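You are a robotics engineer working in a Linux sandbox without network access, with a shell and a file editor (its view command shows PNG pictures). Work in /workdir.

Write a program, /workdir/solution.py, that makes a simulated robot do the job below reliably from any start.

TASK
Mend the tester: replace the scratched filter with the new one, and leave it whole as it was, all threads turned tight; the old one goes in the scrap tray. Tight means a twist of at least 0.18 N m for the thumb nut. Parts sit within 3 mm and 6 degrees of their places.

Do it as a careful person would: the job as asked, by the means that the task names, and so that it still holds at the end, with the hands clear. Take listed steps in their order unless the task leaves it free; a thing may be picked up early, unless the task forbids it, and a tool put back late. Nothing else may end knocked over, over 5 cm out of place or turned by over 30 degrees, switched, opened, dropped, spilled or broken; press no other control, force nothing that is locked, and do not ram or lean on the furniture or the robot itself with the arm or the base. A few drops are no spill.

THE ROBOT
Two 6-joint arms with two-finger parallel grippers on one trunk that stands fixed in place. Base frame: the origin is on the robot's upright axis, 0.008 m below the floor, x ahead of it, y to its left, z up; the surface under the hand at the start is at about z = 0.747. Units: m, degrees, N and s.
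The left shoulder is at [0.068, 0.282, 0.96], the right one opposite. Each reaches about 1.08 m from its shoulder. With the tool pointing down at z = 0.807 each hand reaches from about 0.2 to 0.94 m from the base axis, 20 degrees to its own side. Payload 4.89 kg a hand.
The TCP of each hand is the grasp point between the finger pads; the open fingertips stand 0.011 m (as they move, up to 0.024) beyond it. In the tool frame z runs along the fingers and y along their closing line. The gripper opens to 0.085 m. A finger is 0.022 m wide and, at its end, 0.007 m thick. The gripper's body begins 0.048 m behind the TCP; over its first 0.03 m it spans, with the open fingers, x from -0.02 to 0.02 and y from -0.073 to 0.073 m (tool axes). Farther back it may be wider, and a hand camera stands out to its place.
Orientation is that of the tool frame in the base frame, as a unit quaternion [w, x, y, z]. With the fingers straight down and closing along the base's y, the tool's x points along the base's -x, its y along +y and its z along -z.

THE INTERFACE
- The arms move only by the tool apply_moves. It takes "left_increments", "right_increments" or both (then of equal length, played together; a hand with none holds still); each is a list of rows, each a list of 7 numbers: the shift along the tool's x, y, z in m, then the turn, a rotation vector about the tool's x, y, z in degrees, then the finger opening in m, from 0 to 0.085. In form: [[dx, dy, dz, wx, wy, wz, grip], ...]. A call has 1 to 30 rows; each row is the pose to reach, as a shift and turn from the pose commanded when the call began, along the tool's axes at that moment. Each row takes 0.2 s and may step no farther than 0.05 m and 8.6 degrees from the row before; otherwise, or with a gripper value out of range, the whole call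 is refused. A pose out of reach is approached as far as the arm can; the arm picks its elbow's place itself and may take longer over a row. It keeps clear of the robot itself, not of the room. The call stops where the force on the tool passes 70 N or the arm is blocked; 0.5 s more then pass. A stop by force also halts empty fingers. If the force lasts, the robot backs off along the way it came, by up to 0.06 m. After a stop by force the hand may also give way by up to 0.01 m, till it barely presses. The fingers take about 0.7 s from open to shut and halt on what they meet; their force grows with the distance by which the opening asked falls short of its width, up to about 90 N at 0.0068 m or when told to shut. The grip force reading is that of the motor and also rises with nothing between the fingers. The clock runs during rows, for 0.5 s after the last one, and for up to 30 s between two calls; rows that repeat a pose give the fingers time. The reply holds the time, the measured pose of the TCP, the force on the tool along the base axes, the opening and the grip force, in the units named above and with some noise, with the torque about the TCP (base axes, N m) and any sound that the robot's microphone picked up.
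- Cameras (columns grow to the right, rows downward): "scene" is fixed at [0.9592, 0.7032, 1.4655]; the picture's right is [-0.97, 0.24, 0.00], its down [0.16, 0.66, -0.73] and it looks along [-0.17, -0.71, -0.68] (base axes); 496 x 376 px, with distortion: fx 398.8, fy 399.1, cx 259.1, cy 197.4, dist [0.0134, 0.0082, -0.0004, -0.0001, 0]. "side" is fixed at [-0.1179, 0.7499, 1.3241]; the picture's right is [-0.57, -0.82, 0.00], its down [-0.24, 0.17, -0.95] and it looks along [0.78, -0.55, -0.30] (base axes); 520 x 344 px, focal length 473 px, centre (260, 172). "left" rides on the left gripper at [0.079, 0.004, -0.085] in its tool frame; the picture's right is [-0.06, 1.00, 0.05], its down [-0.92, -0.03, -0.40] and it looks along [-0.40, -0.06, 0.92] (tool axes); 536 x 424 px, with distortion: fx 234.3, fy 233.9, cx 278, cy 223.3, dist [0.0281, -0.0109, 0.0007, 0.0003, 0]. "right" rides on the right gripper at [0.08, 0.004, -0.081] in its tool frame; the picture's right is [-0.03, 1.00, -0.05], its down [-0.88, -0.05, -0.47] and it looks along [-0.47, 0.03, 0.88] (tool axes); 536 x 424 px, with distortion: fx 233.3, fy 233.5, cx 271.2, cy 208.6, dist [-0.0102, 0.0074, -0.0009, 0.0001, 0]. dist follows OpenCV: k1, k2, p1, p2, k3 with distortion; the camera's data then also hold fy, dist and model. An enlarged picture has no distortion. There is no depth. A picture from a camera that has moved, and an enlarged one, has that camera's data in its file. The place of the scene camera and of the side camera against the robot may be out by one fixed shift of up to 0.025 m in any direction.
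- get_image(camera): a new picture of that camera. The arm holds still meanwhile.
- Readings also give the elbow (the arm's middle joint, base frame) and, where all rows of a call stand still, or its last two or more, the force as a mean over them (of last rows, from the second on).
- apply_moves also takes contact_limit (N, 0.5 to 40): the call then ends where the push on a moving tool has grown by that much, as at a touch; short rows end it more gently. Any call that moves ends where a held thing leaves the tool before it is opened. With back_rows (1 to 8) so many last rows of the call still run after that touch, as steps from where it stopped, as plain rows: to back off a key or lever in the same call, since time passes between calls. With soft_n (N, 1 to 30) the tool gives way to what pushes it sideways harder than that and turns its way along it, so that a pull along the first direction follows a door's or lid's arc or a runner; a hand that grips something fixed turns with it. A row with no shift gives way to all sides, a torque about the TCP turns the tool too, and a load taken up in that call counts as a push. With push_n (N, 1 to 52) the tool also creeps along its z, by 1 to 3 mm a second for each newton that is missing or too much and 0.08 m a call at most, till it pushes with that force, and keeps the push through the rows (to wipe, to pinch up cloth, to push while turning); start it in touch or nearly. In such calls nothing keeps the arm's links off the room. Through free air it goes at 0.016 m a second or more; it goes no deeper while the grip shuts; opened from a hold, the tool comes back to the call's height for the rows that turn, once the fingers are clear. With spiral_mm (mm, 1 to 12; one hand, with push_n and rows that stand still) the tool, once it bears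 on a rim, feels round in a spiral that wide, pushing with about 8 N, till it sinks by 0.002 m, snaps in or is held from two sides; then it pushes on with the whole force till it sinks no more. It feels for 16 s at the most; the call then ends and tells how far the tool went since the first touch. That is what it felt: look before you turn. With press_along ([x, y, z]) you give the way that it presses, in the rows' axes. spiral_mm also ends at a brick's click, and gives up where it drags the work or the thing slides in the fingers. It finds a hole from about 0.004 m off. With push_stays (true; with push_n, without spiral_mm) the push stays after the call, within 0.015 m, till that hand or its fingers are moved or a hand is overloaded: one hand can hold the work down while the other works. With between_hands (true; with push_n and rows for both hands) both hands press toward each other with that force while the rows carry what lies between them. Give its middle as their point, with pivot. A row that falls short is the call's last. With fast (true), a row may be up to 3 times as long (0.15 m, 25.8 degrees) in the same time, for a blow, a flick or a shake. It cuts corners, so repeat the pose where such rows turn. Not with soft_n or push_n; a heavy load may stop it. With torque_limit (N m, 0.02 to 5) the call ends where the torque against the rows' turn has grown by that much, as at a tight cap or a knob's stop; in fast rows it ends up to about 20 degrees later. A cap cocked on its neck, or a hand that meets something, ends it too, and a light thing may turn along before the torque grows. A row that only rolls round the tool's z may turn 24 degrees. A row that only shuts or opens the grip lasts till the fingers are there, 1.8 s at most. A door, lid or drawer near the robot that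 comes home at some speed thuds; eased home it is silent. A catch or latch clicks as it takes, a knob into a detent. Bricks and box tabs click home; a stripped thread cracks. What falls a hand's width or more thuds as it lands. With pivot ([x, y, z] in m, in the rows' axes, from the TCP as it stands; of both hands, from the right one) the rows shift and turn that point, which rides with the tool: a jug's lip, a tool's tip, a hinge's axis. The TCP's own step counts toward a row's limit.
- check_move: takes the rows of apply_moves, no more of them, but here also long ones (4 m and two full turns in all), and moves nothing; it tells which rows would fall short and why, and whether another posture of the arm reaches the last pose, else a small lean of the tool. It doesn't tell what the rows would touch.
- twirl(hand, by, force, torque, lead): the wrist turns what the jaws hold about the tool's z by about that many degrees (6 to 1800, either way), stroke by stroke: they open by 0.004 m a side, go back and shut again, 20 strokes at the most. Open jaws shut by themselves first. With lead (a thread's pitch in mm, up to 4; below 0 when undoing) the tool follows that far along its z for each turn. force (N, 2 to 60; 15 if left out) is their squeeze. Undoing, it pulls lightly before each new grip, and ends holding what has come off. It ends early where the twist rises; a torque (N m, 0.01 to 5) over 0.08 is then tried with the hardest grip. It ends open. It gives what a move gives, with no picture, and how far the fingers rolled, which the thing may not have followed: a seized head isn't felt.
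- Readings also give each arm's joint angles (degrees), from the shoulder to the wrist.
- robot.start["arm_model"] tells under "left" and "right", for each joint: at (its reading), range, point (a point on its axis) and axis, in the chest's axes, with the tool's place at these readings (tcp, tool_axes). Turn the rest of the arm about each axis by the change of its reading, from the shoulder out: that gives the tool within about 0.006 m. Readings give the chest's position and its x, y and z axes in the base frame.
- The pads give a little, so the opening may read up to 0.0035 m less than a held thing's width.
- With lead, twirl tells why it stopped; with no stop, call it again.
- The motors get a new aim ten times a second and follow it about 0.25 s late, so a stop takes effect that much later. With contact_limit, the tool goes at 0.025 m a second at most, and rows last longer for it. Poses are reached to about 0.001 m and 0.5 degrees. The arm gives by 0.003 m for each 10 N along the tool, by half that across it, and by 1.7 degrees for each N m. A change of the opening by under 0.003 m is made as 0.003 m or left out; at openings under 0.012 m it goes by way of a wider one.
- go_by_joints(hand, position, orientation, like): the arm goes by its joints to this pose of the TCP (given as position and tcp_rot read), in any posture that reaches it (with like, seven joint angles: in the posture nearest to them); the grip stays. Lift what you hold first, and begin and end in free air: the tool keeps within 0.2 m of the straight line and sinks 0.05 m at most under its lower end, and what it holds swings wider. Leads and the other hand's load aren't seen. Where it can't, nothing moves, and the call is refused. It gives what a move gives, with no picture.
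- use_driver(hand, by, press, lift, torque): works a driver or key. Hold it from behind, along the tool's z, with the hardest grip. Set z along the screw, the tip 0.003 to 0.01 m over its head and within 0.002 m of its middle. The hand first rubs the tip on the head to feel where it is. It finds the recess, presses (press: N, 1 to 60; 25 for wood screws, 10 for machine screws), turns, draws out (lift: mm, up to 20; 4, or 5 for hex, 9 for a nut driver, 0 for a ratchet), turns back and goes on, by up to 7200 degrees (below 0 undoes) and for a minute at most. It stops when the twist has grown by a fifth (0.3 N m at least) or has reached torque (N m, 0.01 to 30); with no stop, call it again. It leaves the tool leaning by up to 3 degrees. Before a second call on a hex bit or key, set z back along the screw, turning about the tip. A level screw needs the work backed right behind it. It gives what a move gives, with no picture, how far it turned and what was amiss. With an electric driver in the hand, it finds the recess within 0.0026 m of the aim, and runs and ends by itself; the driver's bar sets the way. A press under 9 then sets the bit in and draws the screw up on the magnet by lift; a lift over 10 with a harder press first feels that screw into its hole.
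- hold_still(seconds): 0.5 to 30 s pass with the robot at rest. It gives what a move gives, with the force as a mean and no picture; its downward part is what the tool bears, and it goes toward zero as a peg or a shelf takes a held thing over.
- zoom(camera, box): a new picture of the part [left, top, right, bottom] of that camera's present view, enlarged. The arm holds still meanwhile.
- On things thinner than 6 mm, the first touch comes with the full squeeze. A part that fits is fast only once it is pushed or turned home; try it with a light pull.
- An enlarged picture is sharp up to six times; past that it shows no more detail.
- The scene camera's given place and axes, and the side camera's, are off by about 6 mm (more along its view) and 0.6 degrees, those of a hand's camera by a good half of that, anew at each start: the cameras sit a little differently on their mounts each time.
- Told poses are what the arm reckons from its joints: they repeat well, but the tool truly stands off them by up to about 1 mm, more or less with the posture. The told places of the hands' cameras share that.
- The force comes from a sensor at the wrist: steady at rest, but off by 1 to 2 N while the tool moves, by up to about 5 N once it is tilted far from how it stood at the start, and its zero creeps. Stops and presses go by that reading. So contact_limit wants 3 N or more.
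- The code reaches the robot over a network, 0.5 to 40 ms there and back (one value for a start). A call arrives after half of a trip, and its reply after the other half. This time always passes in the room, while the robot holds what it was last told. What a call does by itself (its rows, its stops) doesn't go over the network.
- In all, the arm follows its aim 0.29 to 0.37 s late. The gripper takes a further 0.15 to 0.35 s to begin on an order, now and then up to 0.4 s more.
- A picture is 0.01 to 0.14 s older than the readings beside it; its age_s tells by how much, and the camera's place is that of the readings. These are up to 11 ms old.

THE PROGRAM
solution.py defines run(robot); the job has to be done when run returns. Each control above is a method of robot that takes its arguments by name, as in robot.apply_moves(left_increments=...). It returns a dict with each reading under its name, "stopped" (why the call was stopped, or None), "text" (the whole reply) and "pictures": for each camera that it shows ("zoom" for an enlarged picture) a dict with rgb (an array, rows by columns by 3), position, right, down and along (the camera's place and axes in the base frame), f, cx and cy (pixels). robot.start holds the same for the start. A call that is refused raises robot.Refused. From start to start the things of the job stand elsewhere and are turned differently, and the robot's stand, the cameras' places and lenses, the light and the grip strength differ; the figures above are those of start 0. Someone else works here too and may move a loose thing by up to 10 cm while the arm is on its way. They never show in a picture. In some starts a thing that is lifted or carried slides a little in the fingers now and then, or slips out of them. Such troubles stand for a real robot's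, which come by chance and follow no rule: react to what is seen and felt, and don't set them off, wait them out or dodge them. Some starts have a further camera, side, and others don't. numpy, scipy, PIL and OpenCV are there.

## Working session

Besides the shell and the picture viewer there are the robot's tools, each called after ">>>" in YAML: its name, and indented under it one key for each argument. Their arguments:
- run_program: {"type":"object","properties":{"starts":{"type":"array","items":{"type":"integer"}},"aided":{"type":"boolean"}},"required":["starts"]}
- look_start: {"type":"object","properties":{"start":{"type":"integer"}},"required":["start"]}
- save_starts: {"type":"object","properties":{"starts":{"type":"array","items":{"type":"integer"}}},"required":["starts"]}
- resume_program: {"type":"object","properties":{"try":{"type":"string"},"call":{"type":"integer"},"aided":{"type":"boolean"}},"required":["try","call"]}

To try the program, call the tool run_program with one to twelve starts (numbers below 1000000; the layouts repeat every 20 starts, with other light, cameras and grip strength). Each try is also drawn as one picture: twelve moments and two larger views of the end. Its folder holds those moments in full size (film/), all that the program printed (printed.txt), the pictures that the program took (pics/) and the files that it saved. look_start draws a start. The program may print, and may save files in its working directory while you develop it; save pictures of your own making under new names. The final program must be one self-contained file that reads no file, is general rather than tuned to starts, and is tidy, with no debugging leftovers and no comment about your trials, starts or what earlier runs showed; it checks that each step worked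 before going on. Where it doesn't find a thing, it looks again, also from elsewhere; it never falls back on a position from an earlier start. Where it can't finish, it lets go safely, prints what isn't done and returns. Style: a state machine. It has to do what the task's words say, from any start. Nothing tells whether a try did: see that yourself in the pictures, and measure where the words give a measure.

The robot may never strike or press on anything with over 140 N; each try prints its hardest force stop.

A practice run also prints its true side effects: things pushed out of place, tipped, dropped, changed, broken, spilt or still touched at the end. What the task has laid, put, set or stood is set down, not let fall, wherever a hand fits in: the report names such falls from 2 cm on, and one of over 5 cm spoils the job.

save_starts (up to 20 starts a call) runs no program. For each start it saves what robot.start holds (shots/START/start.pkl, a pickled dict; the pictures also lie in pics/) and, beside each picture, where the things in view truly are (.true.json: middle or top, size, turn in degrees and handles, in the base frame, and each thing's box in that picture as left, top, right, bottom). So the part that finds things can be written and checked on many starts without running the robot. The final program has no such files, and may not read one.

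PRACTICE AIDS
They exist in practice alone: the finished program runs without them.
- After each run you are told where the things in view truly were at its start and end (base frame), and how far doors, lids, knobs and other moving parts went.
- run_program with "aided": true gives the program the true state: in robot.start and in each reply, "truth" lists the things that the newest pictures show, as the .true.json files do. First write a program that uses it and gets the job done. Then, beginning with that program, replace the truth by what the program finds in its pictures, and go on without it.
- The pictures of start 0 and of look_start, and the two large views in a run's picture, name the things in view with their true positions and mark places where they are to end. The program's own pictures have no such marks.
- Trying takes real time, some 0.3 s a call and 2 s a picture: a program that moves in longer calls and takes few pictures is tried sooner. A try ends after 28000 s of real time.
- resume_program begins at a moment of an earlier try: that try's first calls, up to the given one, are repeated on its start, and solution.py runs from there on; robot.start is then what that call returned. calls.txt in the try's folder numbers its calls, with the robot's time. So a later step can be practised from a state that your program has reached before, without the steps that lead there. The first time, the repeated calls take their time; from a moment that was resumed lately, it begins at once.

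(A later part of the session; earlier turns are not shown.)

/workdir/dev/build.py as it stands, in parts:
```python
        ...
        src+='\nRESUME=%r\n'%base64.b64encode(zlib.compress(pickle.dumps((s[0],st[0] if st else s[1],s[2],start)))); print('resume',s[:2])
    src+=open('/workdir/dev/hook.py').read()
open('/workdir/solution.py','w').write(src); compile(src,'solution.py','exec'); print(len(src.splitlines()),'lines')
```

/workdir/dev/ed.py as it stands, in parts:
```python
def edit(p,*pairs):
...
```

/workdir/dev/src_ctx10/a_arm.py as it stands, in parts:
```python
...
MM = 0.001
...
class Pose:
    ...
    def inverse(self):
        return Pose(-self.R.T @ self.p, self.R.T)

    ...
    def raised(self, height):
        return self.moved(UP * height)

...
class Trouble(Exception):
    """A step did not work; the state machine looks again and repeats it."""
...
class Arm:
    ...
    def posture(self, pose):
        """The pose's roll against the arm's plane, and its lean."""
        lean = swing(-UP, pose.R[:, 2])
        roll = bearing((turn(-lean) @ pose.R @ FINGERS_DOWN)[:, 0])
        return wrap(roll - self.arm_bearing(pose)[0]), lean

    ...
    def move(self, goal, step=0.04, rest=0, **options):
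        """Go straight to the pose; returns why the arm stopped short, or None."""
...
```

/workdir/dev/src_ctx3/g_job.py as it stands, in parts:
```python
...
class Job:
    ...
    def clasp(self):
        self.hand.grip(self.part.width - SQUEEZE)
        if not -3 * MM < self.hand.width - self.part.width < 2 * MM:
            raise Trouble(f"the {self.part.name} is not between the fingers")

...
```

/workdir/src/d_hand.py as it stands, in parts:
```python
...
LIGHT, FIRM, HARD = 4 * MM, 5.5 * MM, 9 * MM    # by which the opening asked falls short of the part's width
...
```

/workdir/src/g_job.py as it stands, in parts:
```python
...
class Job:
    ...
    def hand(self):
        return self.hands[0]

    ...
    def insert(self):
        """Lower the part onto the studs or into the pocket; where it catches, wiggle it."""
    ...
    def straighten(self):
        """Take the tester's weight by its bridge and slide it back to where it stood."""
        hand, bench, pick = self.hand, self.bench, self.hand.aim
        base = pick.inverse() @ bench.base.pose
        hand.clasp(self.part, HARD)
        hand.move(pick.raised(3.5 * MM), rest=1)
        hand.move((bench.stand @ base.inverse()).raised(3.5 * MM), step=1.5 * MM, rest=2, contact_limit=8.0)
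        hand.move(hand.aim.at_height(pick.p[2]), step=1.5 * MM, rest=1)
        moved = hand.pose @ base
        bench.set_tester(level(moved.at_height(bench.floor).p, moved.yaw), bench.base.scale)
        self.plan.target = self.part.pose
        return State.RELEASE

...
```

```bash
cd /workdir && grep -B22 -A14 "TROUBLE the thumb nut did not come free" runs/042_start223/log.txt | cut -c1-220; echo ------; grep -B45 "TROUBLE the thumb nut is not tight" runs/042_start225/log.txt | cut -c1-150; grep -h "^twist" runs/042*/log.txt | cut -c1-30; grep -h "^found_tester" runs/042*/log.txt
```

```text
tester [719.9403 -88.5981 747.0427] -83.42 0.71
   #441 zoom right [107, 92, 415, 336]
check eyepiece bridge [-0.08  0.09  0.  ] 0.91 0.9 0.92
STATE CHOOSE eyepiece bridge @441 err [-0.5  0.5 -0.8] tilt 0
STATE APPROACH thumb nut @441
plan right SEAT [ 0.      0.     27.8192] (-14.968431442449798, array([0., 0., 0.])) (69.79483424528436, array([0., 0., 0.])) [ 0.7264 -0.1443  0.8554]
   #442 t=754.2 r n=1 [0.0 0.0 0.0|0 0 0|33.2] 719.8 -88.3 916.4 F 1.3 -0.85 -0.39 Tz -0.02 w 33.2 0.1 j 100
   #443 t=757.8 r n=14 [83.8 -93.0 17.5|-0 -0 -93|33.2] 617.9 -15.7 899.1 F 1.4 -1.3 -0.5 Tz 0.01 w 33.2 0.2 j 15
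   #444 t=759.7 r n=6 [-0.1 0.1 79.9|-0 0 0|33.2] 617.5 -15.7 819.3 F 1.53 -1.13 -0.43 Tz 0.01 w 33.2 0.0 j 15
   #445 get_image right
track scrap tray [0. 0. 0.] 0.0 0.0 0.0
track thumb nut [0. 0. 0.] 0.0 0.0 0.0
   #446 zoom right [208, 190, 316, 275]
check thumb nut [ 0.11 -0.14  0.  ] 0.98 1.0 1.0
STATE GRASP thumb nut @446 err [-0.3 -0.8 -1. ] tilt 0
   #447 t=760.7 r n=1 [0.0 0.0 0.0|0 0 0|33.2] 617.5 -15.7 819.4 F 1.36 -1.17 -0.34 Tz 0.01 w 33.2 0.0 j 15
   #448 t=762.0 r n=3 [-0.3 -0.2 28.9|-0 0 0|33.2] 618.5 -16.6 790.8 F 0.9 -1.1 -0.4 Tz 0.0 w 33.2 0.0 j 15
   #449 t=763.7 r n=5 [-0.1 0.2 15.7|-0 0 0|33.2] cont=4.800000000000001 618.3 -16.4 774.6 F 1.4 -1.1 0.3 Tz 0.0 w 33.2 0.2 j 15
   #450 t=765.0 r n=3 [0.0 0.0 0.0|0 0 0|33.2] 618.3 -16.5 774.6 F 1.46 -1.08 0.04 Tz 0.01 w 33.2 0.1 j 15
   #451 t=766.3 r n=1 [0.0 0.0 0.0|0 0 0|21.2] 618.3 -16.5 774.6 F 1.48 -1.13 0.11 Tz 0.0 w 24.5 24.1 j 15
STATE LIFT thumb nut @451
   #452 t=768.1 r n=8 [-0.0 -0.0 -30.0|-0 0 -0|21.2] cont=6.0 619.1 -16.2 800.4 F 1.4 -1.0 -0.8 Tz 0.0 w 21.7 0.1 j 15 stopped:row 7 (: the held thing left the tool; the commanded 
TROUBLE the thumb nut did not come free
STATE RECOVER thumb nut @452 err [ 0.7  2.2 -1. ] tilt 0
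   #453 t=769.4 r n=3 [0.0 0.0 0.0|0 0 0|21.2] 619.2 -16.1 800.6 F 1.44 -1.06 -0.66 Tz 0.0 w 21.7 0.1 j 15
   #454 t=770.7 r n=1 [0.0 0.0 0.0|0 0 0|33.2] 619.2 -16.1 800.6 F 1.47 -1.05 -0.7 Tz 0.0 w 33.5 0.1 j 15
   #455 t=775.6 r n=21 [-0.6 -0.3 -99.7|0 0 0|33.2] cont=7.0 619.2 -16.2 900.0 F 1.2 -0.9 -0.5 Tz -0.01 w 33.5 0.0 j 15
STATE CHOOSE thumb nut @455 err [ 1.3  1.9 24.8] tilt 0
STATE SEARCH thumb nut @455
   #456 t=776.5 r n=1 [-0.0 -0.0 -0.0|-0 0 -0|33.2] cont=7.0 619.3 -16.2 900.0 F 1.24 -0.96 -0.62 Tz -0.01 w 33.5 0.2 j 15
   #457 t=780.9 r n=18 [-84.2 -79.1 -25.8|-0 0 -106|33.2] 715.4 -80.3 926.5 F 1.18 -0.92 -0.52 Tz -0.01 w 33.5 0.1 j -99
   #458 get_image right
   #459 t=785.0 r n=17 [-112.4 59.6 -39.9|0 0 100|33.2] 612.5 -5.2 966.9 F 1.37 -1.0 -0.48 Tz -0.01 w 33.5 0.6 j 10
   #460 get_image right
   #461 t=787.8 r n=10 [0.1 -220.0 0.3|-0 0 0|33.2] 673.6 -216.5 966.3 F 1.32 -1.01 -0.42 Tz 0.0 w 33.5 0.0 j -10
   #462 get_image right
   #463 t=792.0 r n=17 [-78.4 100.1 39.9|-0 0 100|33.2] 721.2 -98.5 926.3 F 1.07 -1.11 -0.38 Tz 0.01 w 33.5 0.1 j 100
------
left 2.5
   #520 t=913.6 l n=1 [0.0 0.0 0.0|0 0 0|34.6] 868.8 31.6 895.5 F 0.54 0.2 0.65 Tz 0.0 w 35.3 0.0 j -168
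   #521 t=917.3 l n=15 [0.0 0.0 -0.0|0 0 -336|34.6] 868.6 31.6 895.9 F 1.0 0.9 0.7 Tz 0.04 w 35.3 0.2 j 168
   #522 t=918.6 l n=1 [0.0 0.0 0.0|0 0 0|22.6] 868.7 31.7 896.7 F 0.82 1.17 1.67 Tz 0.0 w 26.1 19.3 j 168
   #523 t=920.1 l n=4 [0.0 0.0 0.3|0 0 86|22.6] torq=0.1 868.9 31.9 896.3 F 2.5 0.0 3.2 Tz 0.04 w 26.1 18.6 j 82
left 2.3
   #524 t=926.8 l n=30 [0.0 0.0 0.5|0 0 150|22.6] torq=0.1 868.6 31.0 895.4 F -0.3 0.6 2.8 Tz 0.03 w 26.1 19.2 j -68
left 1.4
   #525 t=931.5 l n=20 [0.0 0.0 0.3|0 0 100|22.6] torq=0.1 868.2 31.4 895.0 F 1.7 -0.7 4.1 Tz 0.04 w 26.1 18.8 j -168
left 1.0
   #526 t=932.8 l n=1 [0.0 0.0 0.0|0 0 0|34.6] 868.4 31.4 894.2 F 0.95 -0.31 1.67 Tz 0.02 w 35.3 0.1 j -168
   #527 t=936.5 l n=15 [0.0 0.0 -0.0|0 0 -336|34.6] 868.9 31.6 895.2 F 0.5 -0.6 0.8 Tz 0.02 w 35.3 0.0 j 168
   #528 t=937.9 l n=1 [0.0 0.0 0.0|0 0 0|22.6] 868.8 31.4 895.1 F 0.48 -0.64 0.99 Tz 0.0 w 26.4 19.1 j 168
   #529 t=944.6 l n=30 [0.0 0.0 0.5|0 0 150|22.6] torq=0.1 868.9 31.5 894.4 F 0.6 0.1 -0.1 Tz 0.03 w 26.4 19.1 j 18
left 0.4
   #530 t=951.3 l n=30 [0.0 0.0 0.5|0 0 150|22.6] torq=0.1 868.9 31.5 893.9 F 1.0 -0.3 1.2 Tz 0.03 w 26.4 19.5 j -132
left -0.1
   #531 t=953.6 l n=8 [0.0 0.0 0.1|0 0 36|22.6] torq=0.1 869.0 31.3 893.9 F 0.4 -0.1 -0.5 Tz 0.05 w 26.4 19.2 j -168
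left -0.1
   #532 t=954.9 l n=1 [0.0 0.0 0.0|0 0 0|34.6] 869.0 31.3 893.8 F 0.41 -0.18 -0.11 Tz 0.03 w 34.3 0.0 j -168
   #533 t=958.6 l n=15 [0.0 0.0 -0.0|0 0 -336|34.6] 869.1 31.3 893.5 F 0.8 -0.4 0.3 Tz 0.0 w 34.3 0.0 j 168
   #534 t=959.9 l n=1 [0.0 0.0 0.0|0 0 0|22.6] 869.1 31.3 893.6 F 0.59 -0.27 0.31 Tz -0.01 w 26.4 19.3 j 168
   #535 t=964.1 l n=30 [0.0 0.0 0.5|0 0 150|22.6] torq=0.1 869.0 31.2 893.4 F 1.3 -0.3 0.1 Tz -0.05 w 26.4 19.4 j 104 stopped:row 14 : the torque grew
   #536 zoom left [226, 225, 333, 310]
nut [-0.3  -0.12  0.55] 0.92
left -0.05
STATE TIGHTEN thumb nut @536
   #537 t=965.5 l n=1 [0.0 0.0 0.0|0 0 0|34.6] 869.0 31.2 893.4 F 1.17 -0.32 0.27 Tz 0.01 w 34.7 0.1 j 104
   #538 t=966.4 l n=1 [0.0 0.0 0.0|0 0 0|34.6] 869.0 31.2 893.4 F 1.18 -0.38 0.24 Tz 0.0 w 34.7 0.1 j 104
   #539 t=967.6 l n=1 [0.0 0.0 0.0|0 0 0|17.6] 869.0 31.2 893.4 F 1.15 -0.39 0.32 Tz 0.0 w 26.4 29.9 j 104
   #540 t=968.8 l n=2 [0.0 0.0 6.0|0 0 0|17.6] 869.0 31.2 893.4 F 0.9 0.0 10.6 Tz 0.0 w 26.4 29.7 j 104
   #541 t=969.6 l n=1 [0.0 0.0 0.0|0 0 2|17.6] 868.7 31.4 893.2 F 1.5 0.0 10.1 Tz 0.08 w 26.4 30.0 j 103
   #542 t=970.5 l n=1 [0.0 0.0 0.0|0 0 2|17.6] 868.7 31.3 893.2 F -1.1 0.5 10.1 Tz 0.08 w 26.4 29.8 j 101
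   #543 t=971.4 l n=1 [0.0 0.0 0.0|0 0 2|17.6] 868.7 31.4 893.1 F 0.3 0.7 9.9 Tz 0.09 w 26.4 29.8 j 100
   #544 t=972.3 l n=1 [0.0 0.0 0.0|0 0 2|17.6] 868.7 31.4 893.1 F -1.9 0.8 10.0 Tz 0.07 w 26.4 29.9 j 98
   #545 t=973.2 l n=1 [0.0 0.0 0.0|0 0 2|17.6] 868.7 31.4 893.1 F -0.2 0.4 10.2 Tz 0.1 w 26.4 29.7 j 97
   #546 t=974.1 l n=1 [0.0 0.0 0.0|0 0 2|17.6] 868.7 31.4 892.9 F -0.6 0.6 10.4 Tz 0.1 w 26.4 29.6 j 95
   #547 t=975.0 l n=1 [0.0 0.0 0.0|0 0 2|17.6] 868.7 31.3 892.7 F -0.8 1.0 9.9 Tz 0.07 w 26.4 29.3 j 94
   #548 t=975.9 l n=1 [0.0 0.0 0.0|0 0 2|17.6] 868.5 31.4 892.3 F -0.3 0.4 8.2 Tz 0.02 w 26.4 28.8 j 92
   #549 t=976.8 l n=1 [0.0 0.0 0.0|0 0 2|17.6] 868.4 31.4 891.8 F 0.2 0.2 8.3 Tz 0.05 w 26.4 28.1 j 91
   #550 t=977.7 l n=1 [0.0 0.0 0.0|0 0 2|17.6] 868.6 31.5 891.8 F 1.1 0.2 7.4 Tz 0.05 w 26.4 28.3 j 89
   #551 t=978.6 l n=1 [0.0 0.0 0.0|0 0 2|17.6] 868.7 31.5 891.6 F -0.3 0.3 6.7 Tz 0.03 w 26.1 27.9 j 88
   #552 t=979.5 l n=1 [0.0 0.0 0.0|0 0 2|17.6] 868.6 31.5 891.4 F 0.8 -0.3 7.3 Tz 0.08 w 26.1 27.3 j 86
twist 0.05 2.0 6.0 [([0.784, -0.08, 0.759], -111.0, 0), ([0.869, 0.031, 0.874], -70.0, 0)] [([0.856, 0.089, 0.815], -78.0, 0)]
   #553 t=980.6 l n=2 [0.0 0.0 -4.0|0 0 0|17.6] 868.6 31.5 891.4 F -0.1 0.2 0.8 Tz 0.05 w 26.1 28.1 j 86
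TROUBLE the thumb nut is not tight yet
twist 0.3 0.8 5.9 [([0.74, -0.
twist 0.31 0.6 6.0 [([0.658, -
twist 0.27 0.4 7.5 [([0.895, 0
twist 0.26 1.6 6.1 [([0.816, 0
twist 0.28 1.5 10.5 [([0.601, 
twist 0.26 0.2 6.0 [([0.731, -
twist 0.05 2.0 6.0 [([0.784, -
twist 0.27 0.3 6.0 [([0.784, -
twist 0.26 1.0 5.9 [([0.844, 0
found_tester [ 667.747  -250.5028  751.2057] -79.07 0.78 [([0.668, -0.25, 0.815], -79.0, 0)]
found_tester [849.2394 110.1539 746.4329] -33.0 0.7 [([0.849, 0.11, 0.806], -33.0, 0)]
found_tester [856.3102 117.1198 746.4329] -40.74 0.67 [([0.856, 0.116, 0.806], -41.0, 0)]
found_tester [722.1631 -88.3551 747.0427] -83.24 0.78 [([0.722, -0.088, 0.808], -83.0, 0)]
found_tester [720.6218 -88.8266 747.0427] -83.32 0.7 [([0.721, -0.089, 0.808], -83.0, 0)]
found_tester [727.5215 -87.3335 747.0427] -91.42 0.69 [([0.728, -0.087, 0.808], -91.0, 0)]
found_tester [722.6494 -85.835  747.0427] -97.55 0.67 [([0.723, -0.086, 0.808], -98.0, 0)]
found_tester [855.6412  89.4275 751.7611] -77.63 0.73 [([0.856, 0.089, 0.815], -78.0, 0)]
```

```bash
cd /workdir && python - <<'E'
import sys; sys.path.insert(0,'/workdir/dev')
from ed import edit
edit('src/g_job.py',
("""        base = pick.inverse() @ bench.base.pose
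        hand.clasp(self.part, HARD)
""","""        base = pick.inverse() @ bench.base.pose
        back = bench.stand @ base.inverse()
        if abs(hand.posture(back)[0] - hand.posture(pick)[0]) > 90:
            raise Trouble("the wrist's stop is in the way of turning the tester back")
        hand.clasp(self.part, HARD)
"""),
("hand.move((bench.stand @ base.inverse()).raised(3.5 * MM),","hand.move(back.raised(3.5 * MM),"))
E
python dev/build.py; rm -rf runs/00[1-9]_*/pics runs/01[0-9]_*/pics
```

```text
2090 lines
```

>>> run_program:
  starts: [210,211,212,213,214,215,216,217,218,219,220,229]
  aided: true

```text
start 210: the program ran to its end; ended at 992 s after 550 calls; force stops 0; side effects: none; picture: runs/043_start210/film.png
truly, at the start (base frame, m): tester base middle [0.82, -0.011, 0.806], turned -105.0 degrees; new filter middle [0.783, -0.187, 0.75], turned -109.0 degrees; stage plate middle [0.82, -0.011, 0.792], turned -105.0 degrees; eyepiece bridge middle [0.82, -0.011, 0.858], turned -105.0 degrees; spacer tube middle [0.835, 0.045, 0.822], turned -105.0 degrees; spacer tube middle [0.805, -0.068, 0.822], turned -105.0 degrees; thumb nut middle [0.835, 0.045, 0.864], turned 131.0 degrees; thumb nut middle [0.805, -0.068, 0.864], turned 127.0 degrees; scratched filter middle [0.82, -0.011, 0.781], turned -105.0 degrees; scrap top [0.736, -0.282, 0.748], turned 127.0 degrees; work board middle [0.781, -0.02, 0.746], turned -103.0 degrees; scrap tray middle [0.736, -0.282, 0.755], turned 127.0 degrees
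truly, at the end (base frame, m): tester base middle [0.82, -0.012, 0.806], turned -105.0 degrees; new filter middle [0.82, -0.012, 0.781], turned -80.0 degrees; stage plate middle [0.82, -0.012, 0.792], turned -105.0 degrees; eyepiece bridge middle [0.821, -0.011, 0.858], turned -105.0 degrees; spacer tube middle [0.835, 0.045, 0.822], turned -105.0 degrees; spacer tube middle [0.805, -0.068, 0.822], turned -105.0 degrees; thumb nut middle [0.835, 0.045, 0.864], turned 159.0 degrees; thumb nut middle [0.805, -0.068, 0.864], turned 154.0 degrees; scratched filter middle [0.734, -0.282, 0.754], turned -156.0 degrees; scrap top [0.736, -0.282, 0.748], turned 127.0 degrees

start 211: the program ran to its end; ended at 1002 s after 580 calls; force stops 0; side effects: none; picture: runs/043_start211/film.png
truly, at the start (base frame, m): tester base middle [0.607, 0.097, 0.801], turned -110.0 degrees; new filter middle [0.715, -0.129, 0.747], turned -82.0 degrees; stage plate middle [0.607, 0.097, 0.787], turned -110.0 degrees; eyepiece bridge middle [0.607, 0.097, 0.852], turned -110.0 degrees; spacer tube middle [0.626, 0.149, 0.817], turned -110.0 degrees; spacer tube middle [0.588, 0.044, 0.817], turned -110.0 degrees; thumb nut middle [0.626, 0.149, 0.857], turned -110.0 degrees; thumb nut middle [0.588, 0.044, 0.857], turned -1.0 degrees; scratched filter middle [0.607, 0.097, 0.777], turned -110.0 degrees; scrap top [0.622, -0.209, 0.746], turned -172.0 degrees; scrap tray middle [0.622, -0.209, 0.752], turned -172.0 degrees; yellow t-shirt middle [0.612, 0.571, 0.763], its own corners (two of the hem, then the upper outer ends) [[0.609, 0.65, 0.733], [0.616, 0.578, 0.733], [0.512, 0.525, 0.733], [0.69, 0.624, 0.733]], the middle of its top edge [0.586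, 0.488, 0.737], 21% lying open; teal cloth middle [0.569, -0.505, 0.755], its own corners [[0.565, -0.462, 0.736], [0.482, -0.469, 0.75], [0.546, -0.455, 0.785], [0.704, -0.513, 0.732]], 18% lying open; work board middle [0.606, 0.06, 0.743], turned -90.0 degrees; leaflet middle [0.874, 0.052, 0.864], turned -91.0 degrees
truly, at the end (base frame, m): tester base middle [0.607, 0.096, 0.801], turned -110.0 degrees; new filter middle [0.608, 0.096, 0.777], turned -41.0 degrees; stage plate middle [0.607, 0.096, 0.787], turned -110.0 degrees; eyepiece bridge middle [0.608, 0.096, 0.851], turned -110.0 degrees; spacer tube middle [0.626, 0.148, 0.817], turned -110.0 degrees; spacer tube middle [0.588, 0.044, 0.817], turned -110.0 degrees; thumb nut middle [0.626, 0.148, 0.857], turned -134.0 degrees; thumb nut middle [0.588, 0.044, 0.857], turned 47.0 degrees; scratched filter middle [0.62, -0.21, 0.751], turned 174.0 degrees; scrap top [0.622, -0.209, 0.746], turned -172.0 degrees; teal cloth middle [0.569, -0.505, 0.755], its own corners [[0.565, -0.462, 0.736], [0.482, -0.469, 0.75], [0.546, -0.455, 0.785], [0.704, -0.513, 0.732]], 18% lying open; yellow t-shirt middle [0.612, 0.571, 0.763], its own corners (two of the hem, then the upper outer ends) [[0.609, 0.65, 0.733], [0.616, 0.578, 0.733], [0.512, 0.525, 0.733], [0.69, 0.624, 0.733]], the middle of its top edge [0.586, 0.488, 0.737], 21% lying open; scrap tray middle [0.622, -0.209, 0.752], turned -172.0 degrees

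start 212: the program ran to its end; ended at 1175 s after 640 calls; force stops 0; side effects: none; picture: runs/043_start212/film.png
truly, at the start (base frame, m): tester base middle [0.727, -0.027, 0.815], turned -105.0 degrees; new filter middle [0.821, -0.142, 0.758], turned -143.0 degrees; stage plate middle [0.727, -0.027, 0.8], turned -105.0 degrees; eyepiece bridge middle [0.727, -0.027, 0.868], turned -105.0 degrees; spacer tube middle [0.742, 0.03, 0.831], turned -105.0 degrees; spacer tube middle [0.711, -0.084, 0.831], turned -105.0 degrees; thumb nut middle [0.742, 0.03, 0.874], turned -146.0 degrees; thumb nut middle [0.711, -0.084, 0.876], turned -154.0 degrees; scratched filter middle [0.727, -0.027, 0.789], turned -105.0 degrees; scrap top [0.688, -0.332, 0.756], turned -23.0 degrees; scrap tray middle [0.688, -0.332, 0.763], turned -23.0 degrees; work board middle [0.733, -0.052, 0.754], turned -101.0 degrees; teal cloth middle [0.617, -0.529, 0.765], its own corners [[0.619, -0.486, 0.746], [0.536, -0.482, 0.76], [0.601, -0.476, 0.795], [0.749, -0.556, 0.742]], 18% lying open
truly, at the end (base frame, m): tester base middle [0.726, -0.027, 0.815], turned -105.0 degrees; new filter middle [0.726, -0.027, 0.79], turned -102.0 degrees; stage plate middle [0.726, -0.027, 0.8], turned -106.0 degrees; eyepiece bridge middle [0.727, -0.027, 0.868], turned -106.0 degrees; spacer tube middle [0.742, 0.03, 0.831], turned -105.0 degrees; spacer tube middle [0.711, -0.084, 0.831], turned -121.0 degrees; thumb nut middle [0.742, 0.03, 0.873], turned -73.0 degrees; thumb nut middle [0.711, -0.084, 0.873], turned -54.0 degrees; scratched filter middle [0.687, -0.335, 0.762], turned -128.0 degrees; scrap top [0.688, -0.332, 0.756], turned -23.0 degrees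; teal cloth middle [0.617, -0.529, 0.765], its own corners [[0.619, -0.486, 0.746], [0.536, -0.482, 0.76], [0.601, -0.476, 0.795], [0.749, -0.556, 0.742]], 18% lying open; scrap tray middle [0.688, -0.332, 0.763], turned -23.0 degrees
lift: the stage plate did not come free
lift: the stage plate did not come free

start 213: the program ran to its end; ended at 1085 s after 614 calls; force stops 0; side effects: none; picture: runs/043_start213/film.png
truly, at the start (base frame, m): tester base middle [0.641, 0.283, 0.819], turned -75.0 degrees; new filter middle [0.676, 0.115, 0.764], turned -76.0 degrees; stage plate middle [0.641, 0.283, 0.805], turned -75.0 degrees; eyepiece bridge middle [0.641, 0.283, 0.87], turned -75.0 degrees; spacer tube middle [0.626, 0.338, 0.834], turned -75.0 degrees; spacer tube middle [0.655, 0.228, 0.834], turned -75.0 degrees; thumb nut middle [0.626, 0.338, 0.876], turned 134.0 degrees; thumb nut middle [0.655, 0.228, 0.875], turned -75.0 degrees; scratched filter middle [0.641, 0.283, 0.794], turned -75.0 degrees; scrap top [0.729, -0.011, 0.762], turned -51.0 degrees; scrap tray middle [0.729, -0.011, 0.769], turned -51.0 degrees; yellow t-shirt middle [0.605, 0.718, 0.78], its own corners (two of the hem, then the upper outer ends) [[0.591, 0.797, 0.749], [0.608, 0.726, 0.749], [0.513, 0.659, 0.749], [0.675, 0.782, 0.749]], the middle of its top edge [0.591, 0.633, 0.753], 21% lying open; work board middle [0.648, 0.236, 0.76], turned -73.0 degrees
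truly, at the end (base frame, m): tester base middle [0.641, 0.283, 0.819], turned -76.0 degrees; new filter middle [0.641, 0.284, 0.794], turned -109.0 degrees; stage plate middle [0.641, 0.283, 0.805], turned -76.0 degrees; eyepiece bridge middle [0.641, 0.284, 0.87], turned -76.0 degrees; spacer tube middle [0.628, 0.338, 0.834], turned -76.0 degrees; spacer tube middle [0.655, 0.229, 0.834], turned -76.0 degrees; thumb nut middle [0.627, 0.338, 0.875], turned -50.0 degrees; thumb nut middle [0.655, 0.228, 0.875], turned 100.0 degrees; scratched filter middle [0.728, -0.011, 0.768], turned -38.0 degrees; scrap top [0.729, -0.011, 0.762], turned -51.0 degrees; work board middle [0.648, 0.236, 0.76], turned -73.0 degrees; teal cloth middle [0.714, -0.353, 0.771], its own corners [[0.704, -0.311, 0.753], [0.623, -0.33, 0.766], [0.684, -0.306, 0.801], [0.848, -0.342, 0.749]], 18% lying open

start 214: the program ran to its end; ended at 914 s after 540 calls; force stops 0; side effects: none; picture: runs/043_start214/film.png
truly, at the start (base frame, m): tester base middle [0.761, 0.091, 0.812], turned -69.0 degrees; new filter middle [0.788, -0.025, 0.755], turned -128.0 degrees; stage plate middle [0.761, 0.091, 0.797], turned -69.0 degrees; eyepiece bridge middle [0.761, 0.091, 0.865], turned -69.0 degrees; spacer tube middle [0.74, 0.146, 0.828], turned -69.0 degrees; spacer tube middle [0.782, 0.036, 0.828], turned -69.0 degrees; thumb nut middle [0.74, 0.146, 0.872], turned 90.0 degrees; thumb nut middle [0.782, 0.036, 0.87], turned -69.0 degrees; scratched filter middle [0.761, 0.091, 0.787], turned -69.0 degrees; scrap top [0.739, -0.142, 0.753], turned -10.0 degrees; scrap tray middle [0.739, -0.142, 0.76], turned -10.0 degrees; teal cloth middle [0.69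, -0.378, 0.762], its own corners [[0.682, -0.336, 0.743], [0.6, -0.351, 0.757], [0.661, -0.33, 0.792], [0.825, -0.373, 0.739]], 18% lying open; work board middle [0.689, 0.129, 0.751], turned -83.0 degrees; yellow t-shirt middle [0.626, 0.697, 0.77], its own corners (two of the hem, then the upper outer ends) [[0.616, 0.776, 0.74], [0.629, 0.704, 0.74], [0.531, 0.641, 0.74], [0.699, 0.757, 0.74]], the middle of its top edge [0.609, 0.612, 0.743], 21% lying open
truly, at the end (base frame, m): tester base middle [0.76, 0.091, 0.812], turned -69.0 degrees; new filter middle [0.76, 0.091, 0.788], turned -115.0 degrees; stage plate middle [0.76, 0.091, 0.797], turned -70.0 degrees; eyepiece bridge middle [0.76, 0.092, 0.865], turned -70.0 degrees; spacer tube middle [0.74, 0.146, 0.828], turned -67.0 degrees; spacer tube middle [0.781, 0.037, 0.828], turned -70.0 degrees; thumb nut middle [0.739, 0.146, 0.87], turned 166.0 degrees; thumb nut middle [0.781, 0.036, 0.87], turned -16.0 degrees; scratched filter middle [0.738, -0.14, 0.759], turned -88.0 degrees; scrap top [0.724, -0.135, 0.753], turned -20.0 degrees; teal cloth middle [0.69, -0.378, 0.762], its own corners [[0.682, -0.336, 0.743], [0.6, -0.351, 0.757], [0.661, -0.33, 0.792], [0.825, -0.373, 0.739]], 18% lying open

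start 215: the program ran to its end; ended at 1143 s after 635 calls; force stops 0; side effects: none; picture: runs/043_start215/film.png
truly, at the start (base frame, m): tester base middle [0.71, 0.039, 0.803], turned -88.0 degrees; new filter middle [0.796, 0.027, 0.747], turned 54.0 degrees; stage plate middle [0.71, 0.039, 0.789], turned -88.0 degrees; eyepiece bridge middle [0.71, 0.039, 0.856], turned -88.0 degrees; spacer tube middle [0.708, 0.097, 0.819], turned -88.0 degrees; spacer tube middle [0.711, -0.019, 0.819], turned -88.0 degrees; thumb nut middle [0.708, 0.097, 0.861], turned 97.0 degrees; thumb nut middle [0.711, -0.019, 0.863], turned 120.0 degrees; scratched filter middle [0.71, 0.039, 0.778], turned -88.0 degrees; scrap top [0.798, -0.217, 0.745], turned -100.0 degrees; work board middle [0.698, -0.019, 0.743], turned -86.0 degrees; scrap tray middle [0.798, -0.217, 0.752], turned -100.0 degrees
truly, at the end (base frame, m): tester base middle [0.709, 0.041, 0.803], turned -89.0 degrees; new filter middle [0.709, 0.041, 0.778], turned 126.0 degrees; stage plate middle [0.709, 0.041, 0.789], turned -89.0 degrees; eyepiece bridge middle [0.71, 0.041, 0.855], turned -89.0 degrees; spacer tube middle [0.709, 0.099, 0.819], turned -104.0 degrees; spacer tube middle [0.711, -0.017, 0.819], turned -75.0 degrees; thumb nut middle [0.709, 0.099, 0.861], turned 16.0 degrees; thumb nut middle [0.71, -0.017, 0.861], turned -115.0 degrees; scratched filter middle [0.8, -0.217, 0.751], turned -115.0 degrees; scrap top [0.798, -0.216, 0.745], turned -100.0 degrees
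carry: stopped on the way: stopped in row 1 (left hand): the held thing left the tool; the commanded pose is now the measured one

start 216: the program ran to its end; ended at 1011 s after 592 calls; force stops 0; side effects: none; picture: runs/043_start216/film.png
truly, at the start (base frame, m): tester base middle [0.735, -0.027, 0.81], turned -140.0 degrees; new filter middle [0.738, -0.235, 0.753], turned -51.0 degrees; stage plate middle [0.735, -0.027, 0.796], turned -140.0 degrees; eyepiece bridge middle [0.735, -0.027, 0.864], turned -140.0 degrees; spacer tube middle [0.78, 0.012, 0.827], turned -140.0 degrees; spacer tube middle [0.689, -0.065, 0.827], turned -140.0 degrees; thumb nut middle [0.78, 0.012, 0.87], turned 3.0 degrees; thumb nut middle [0.689, -0.065, 0.872], turned -110.0 degrees; scratched filter middle [0.735, -0.027, 0.785], turned -140.0 degrees; scrap top [0.633, -0.229, 0.751], turned 58.0 degrees; scrap tray middle [0.633, -0.229, 0.758], turned 58.0 degrees; teal cloth middle [0.589, -0.593, 0.76], its own corners [[0.595, -0.551, 0.741], [0.513, -0.539, 0.755], [0.578, -0.539, 0.79], [0.719, -0.632, 0.737]], 18% lying open; work board middle [0.729, -0.069, 0.749], turned -106.0 degrees
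truly, at the end (base frame, m): tester base middle [0.734, -0.027, 0.81], turned -140.0 degrees; new filter middle [0.734, -0.026, 0.785], turned -43.0 degrees; stage plate middle [0.734, -0.027, 0.796], turned -140.0 degrees; eyepiece bridge middle [0.735, -0.027, 0.864], turned -140.0 degrees; spacer tube middle [0.78, 0.011, 0.827], turned -135.0 degrees; spacer tube middle [0.689, -0.065, 0.827], turned -140.0 degrees; thumb nut middle [0.78, 0.011, 0.869], turned 48.0 degrees; thumb nut middle [0.689, -0.065, 0.869], turned 122.0 degrees; scratched filter middle [0.635, -0.228, 0.757], turned 148.0 degrees; scrap top [0.633, -0.229, 0.751], turned 58.0 degrees; teal cloth middle [0.589, -0.593, 0.76], its own corners [[0.595, -0.551, 0.741], [0.513, -0.539, 0.755], [0.578, -0.539, 0.79], [0.719, -0.632, 0.737]], 18% lying open; scrap tray middle [0.633, -0.229, 0.758], turned 58.0 degrees

start 217: the program ran to its end; ended at 951 s after 555 calls; force stops 0; side effects: none; picture: runs/043_start217/film.png
truly, at the start (base frame, m): tester base middle [0.781, 0.014, 0.807], turned -60.0 degrees; new filter middle [0.755, -0.116, 0.753], turned 28.0 degrees; stage plate middle [0.781, 0.014, 0.793], turned -60.0 degrees; eyepiece bridge middle [0.781, 0.014, 0.858], turned -60.0 degrees; spacer tube middle [0.753, 0.062, 0.822], turned -60.0 degrees; spacer tube middle [0.809, -0.035, 0.822], turned -60.0 degrees; thumb nut middle [0.753, 0.062, 0.864], turned -9.0 degrees; thumb nut middle [0.809, -0.035, 0.864], turned 128.0 degrees; scratched filter middle [0.781, 0.014, 0.783], turned -60.0 degrees; scrap top [0.735, -0.276, 0.751], turned 60.0 degrees; scrap tray middle [0.735, -0.276, 0.758], turned 60.0 degrees; teal cloth middle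 [0.633, -0.555, 0.76], its own corners [[0.634, -0.511, 0.742], [0.551, -0.508, 0.755], [0.616, -0.502, 0.79], [0.765, -0.58, 0.738]], 18% lying open
truly, at the end (base frame, m): tester base middle [0.782, 0.013, 0.807], turned -60.0 degrees; new filter middle [0.782, 0.013, 0.783], turned -37.0 degrees; stage plate middle [0.782, 0.013, 0.793], turned -60.0 degrees; eyepiece bridge middle [0.782, 0.013, 0.857], turned -60.0 degrees; spacer tube middle [0.753, 0.061, 0.822], turned -61.0 degrees; spacer tube middle [0.81, -0.035, 0.822], turned -63.0 degrees; thumb nut middle [0.754, 0.061, 0.863], turned 86.0 degrees; thumb nut middle [0.81, -0.036, 0.863], turned -136.0 degrees; scratched filter middle [0.739, -0.276, 0.757], turned -14.0 degrees; scrap top [0.735, -0.276, 0.751], turned 60.0 degrees; teal cloth middle [0.633, -0.555, 0.76], its own corners [[0.634, -0.511, 0.742], [0.551, -0.508, 0.755], [0.616, -0.502, 0.79], [0.765, -0.58, 0.738]], 18% lying open

start 218: the program ran to its end; ended at 1010 s after 573 calls; force stops 0; side effects: none; picture: runs/043_start218/film.png
truly, at the start (base frame, m): tester base middle [0.763, 0.101, 0.815], turned -75.0 degrees; new filter middle [0.777, -0.029, 0.76], turned 59.0 degrees; stage plate middle [0.763, 0.101, 0.8], turned -75.0 degrees; eyepiece bridge middle [0.763, 0.101, 0.866], turned -75.0 degrees; spacer tube middle [0.748, 0.156, 0.83], turned -75.0 degrees; spacer tube middle [0.778, 0.046, 0.83], turned -75.0 degrees; thumb nut middle [0.748, 0.156, 0.871], turned -75.0 degrees; thumb nut middle [0.778, 0.046, 0.872], turned -133.0 degrees; scratched filter middle [0.763, 0.101, 0.79], turned -75.0 degrees; scrap top [0.873, -0.129, 0.758], turned 115.0 degrees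; scrap tray middle [0.873, -0.129, 0.764], turned 115.0 degrees; teal cloth middle [0.835, -0.392, 0.767], its own corners [[0.822, -0.351, 0.748], [0.743, -0.377, 0.762], [0.801, -0.348, 0.797], [0.969, -0.37, 0.744]], 18% lying open; work board middle [0.784, 0.081, 0.755], turned -79.0 degrees
truly, at the end (base frame, m): tester base middle [0.763, 0.101, 0.815], turned -77.0 degrees; new filter middle [0.762, 0.101, 0.79], turned -179.0 degrees; stage plate middle [0.763, 0.101, 0.8], turned -77.0 degrees; eyepiece bridge middle [0.763, 0.101, 0.866], turned -76.0 degrees; spacer tube middle [0.75, 0.156, 0.83], turned -77.0 degrees; spacer tube middle [0.776, 0.046, 0.83], turned -77.0 degrees; thumb nut middle [0.75, 0.156, 0.871], turned 22.0 degrees; thumb nut middle [0.776, 0.046, 0.871], turned -143.0 degrees; scratched filter middle [0.873, -0.129, 0.763], turned -169.0 degrees

start 219: the program ran to its end; ended at 1013 s after 572 calls; force stops 0; side effects: none; picture: runs/043_start219/film.png
truly, at the start (base frame, m): tester base middle [0.82, 0.138, 0.817], turned -68.0 degrees; new filter middle [0.833, -0.099, 0.759], turned -102.0 degrees; stage plate middle [0.82, 0.138, 0.802], turned -68.0 degrees; eyepiece bridge middle [0.82, 0.138, 0.871], turned -68.0 degrees; spacer tube middle [0.798, 0.194, 0.833], turned -68.0 degrees; spacer tube middle [0.843, 0.083, 0.833], turned -68.0 degrees; thumb nut middle [0.797, 0.194, 0.876], turned -68.0 degrees; thumb nut middle [0.843, 0.083, 0.876], turned -68.0 degrees; scratched filter middle [0.82, 0.138, 0.791], turned -68.0 degrees; scrap top [0.804, -0.219, 0.757], turned -123.0 degrees
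truly, at the end (base frame, m): tester base middle [0.82, 0.138, 0.817], turned -68.0 degrees; new filter middle [0.82, 0.139, 0.791], turned 140.0 degrees; stage plate middle [0.82, 0.138, 0.802], turned -68.0 degrees; eyepiece bridge middle [0.82, 0.139, 0.871], turned -68.0 degrees; spacer tube middle [0.798, 0.194, 0.833], turned -68.0 degrees; spacer tube middle [0.843, 0.083, 0.833], turned -68.0 degrees; thumb nut middle [0.798, 0.194, 0.876], turned 8.0 degrees; thumb nut middle [0.843, 0.083, 0.876], turned 67.0 degrees; scratched filter middle [0.802, -0.214, 0.763], turned -32.0 degrees; scrap top [0.804, -0.219, 0.757], turned -123.0 degrees

start 220: the program ran to its end; ended at 1030 s after 598 calls; force stops 0; side effects: none; picture: runs/043_start220/film.png
truly, at the start (base frame, m): tester base middle [0.877, 0.11, 0.818], turned -101.0 degrees; new filter middle [0.983, 0.058, 0.763], turned 33.0 degrees; stage plate middle [0.877, 0.11, 0.804], turned -101.0 degrees; eyepiece bridge middle [0.877, 0.11, 0.869], turned -101.0 degrees; spacer tube middle [0.889, 0.166, 0.833], turned -101.0 degrees; spacer tube middle [0.866, 0.055, 0.833], turned -101.0 degrees; thumb nut middle [0.889, 0.166, 0.874], turned 58.0 degrees; thumb nut middle [0.866, 0.055, 0.874], turned 120.0 degrees; scratched filter middle [0.877, 0.11, 0.794], turned -101.0 degrees; scrap top [0.909, -0.178, 0.762], turned -83.0 degrees; work board middle [0.886, 0.084, 0.759], turned -86.0 degrees
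truly, at the end (base frame, m): tester base middle [0.878, 0.111, 0.818], turned -101.0 degrees; new filter middle [0.877, 0.111, 0.794], turned 138.0 degrees; stage plate middle [0.877, 0.111, 0.804], turned -101.0 degrees; eyepiece bridge middle [0.878, 0.111, 0.869], turned -101.0 degrees; spacer tube middle [0.889, 0.166, 0.833], turned -102.0 degrees; spacer tube middle [0.867, 0.056, 0.833], turned -101.0 degrees; thumb nut middle [0.888, 0.166, 0.874], turned 153.0 degrees; thumb nut middle [0.867, 0.055, 0.874], turned -106.0 degrees; scratched filter middle [0.908, -0.179, 0.767], turned -69.0 degrees; scrap top [0.909, -0.179, 0.762], turned -83.0 degrees

start 229: the program ran to its end; ended at 1134 s after 658 calls; force stops 0; side effects: none; picture: runs/043_start229/film.png
truly, at the start (base frame, m): tester base middle [0.873, 0.096, 0.82], turned -92.0 degrees; new filter middle [0.922, -0.078, 0.765], turned 68.0 degrees; stage plate middle [0.873, 0.096, 0.805], turned -92.0 degrees; eyepiece bridge middle [0.873, 0.096, 0.87], turned -92.0 degrees; spacer tube middle [0.875, 0.152, 0.835], turned -92.0 degrees; spacer tube middle [0.871, 0.04, 0.835], turned -92.0 degrees; thumb nut middle [0.875, 0.152, 0.875], turned 27.0 degrees; thumb nut middle [0.871, 0.04, 0.875], turned -92.0 degrees; scratched filter middle [0.873, 0.096, 0.795], turned -92.0 degrees; scrap top [0.918, -0.169, 0.763], turned -17.0 degrees
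truly, at the end (base frame, m): tester base middle [0.873, 0.095, 0.82], turned -92.0 degrees; new filter middle [0.873, 0.096, 0.795], turned 41.0 degrees; stage plate middle [0.873, 0.096, 0.805], turned -92.0 degrees; eyepiece bridge middle [0.874, 0.096, 0.87], turned -92.0 degrees; spacer tube middle [0.875, 0.152, 0.835], turned -91.0 degrees; spacer tube middle [0.871, 0.04, 0.835], turned -92.0 degrees; thumb nut middle [0.875, 0.152, 0.875], turned 147.0 degrees; thumb nut middle [0.871, 0.039, 0.875], turned 24.0 degrees; scratched filter middle [0.922, -0.164, 0.769], turned -50.0 degrees; scrap top [0.918, -0.168, 0.763], turned -17.0 degrees
carry: stopped on the way: stopped in row 5 (left hand): the held thing left the tool; the commanded pose is now the measured one
```

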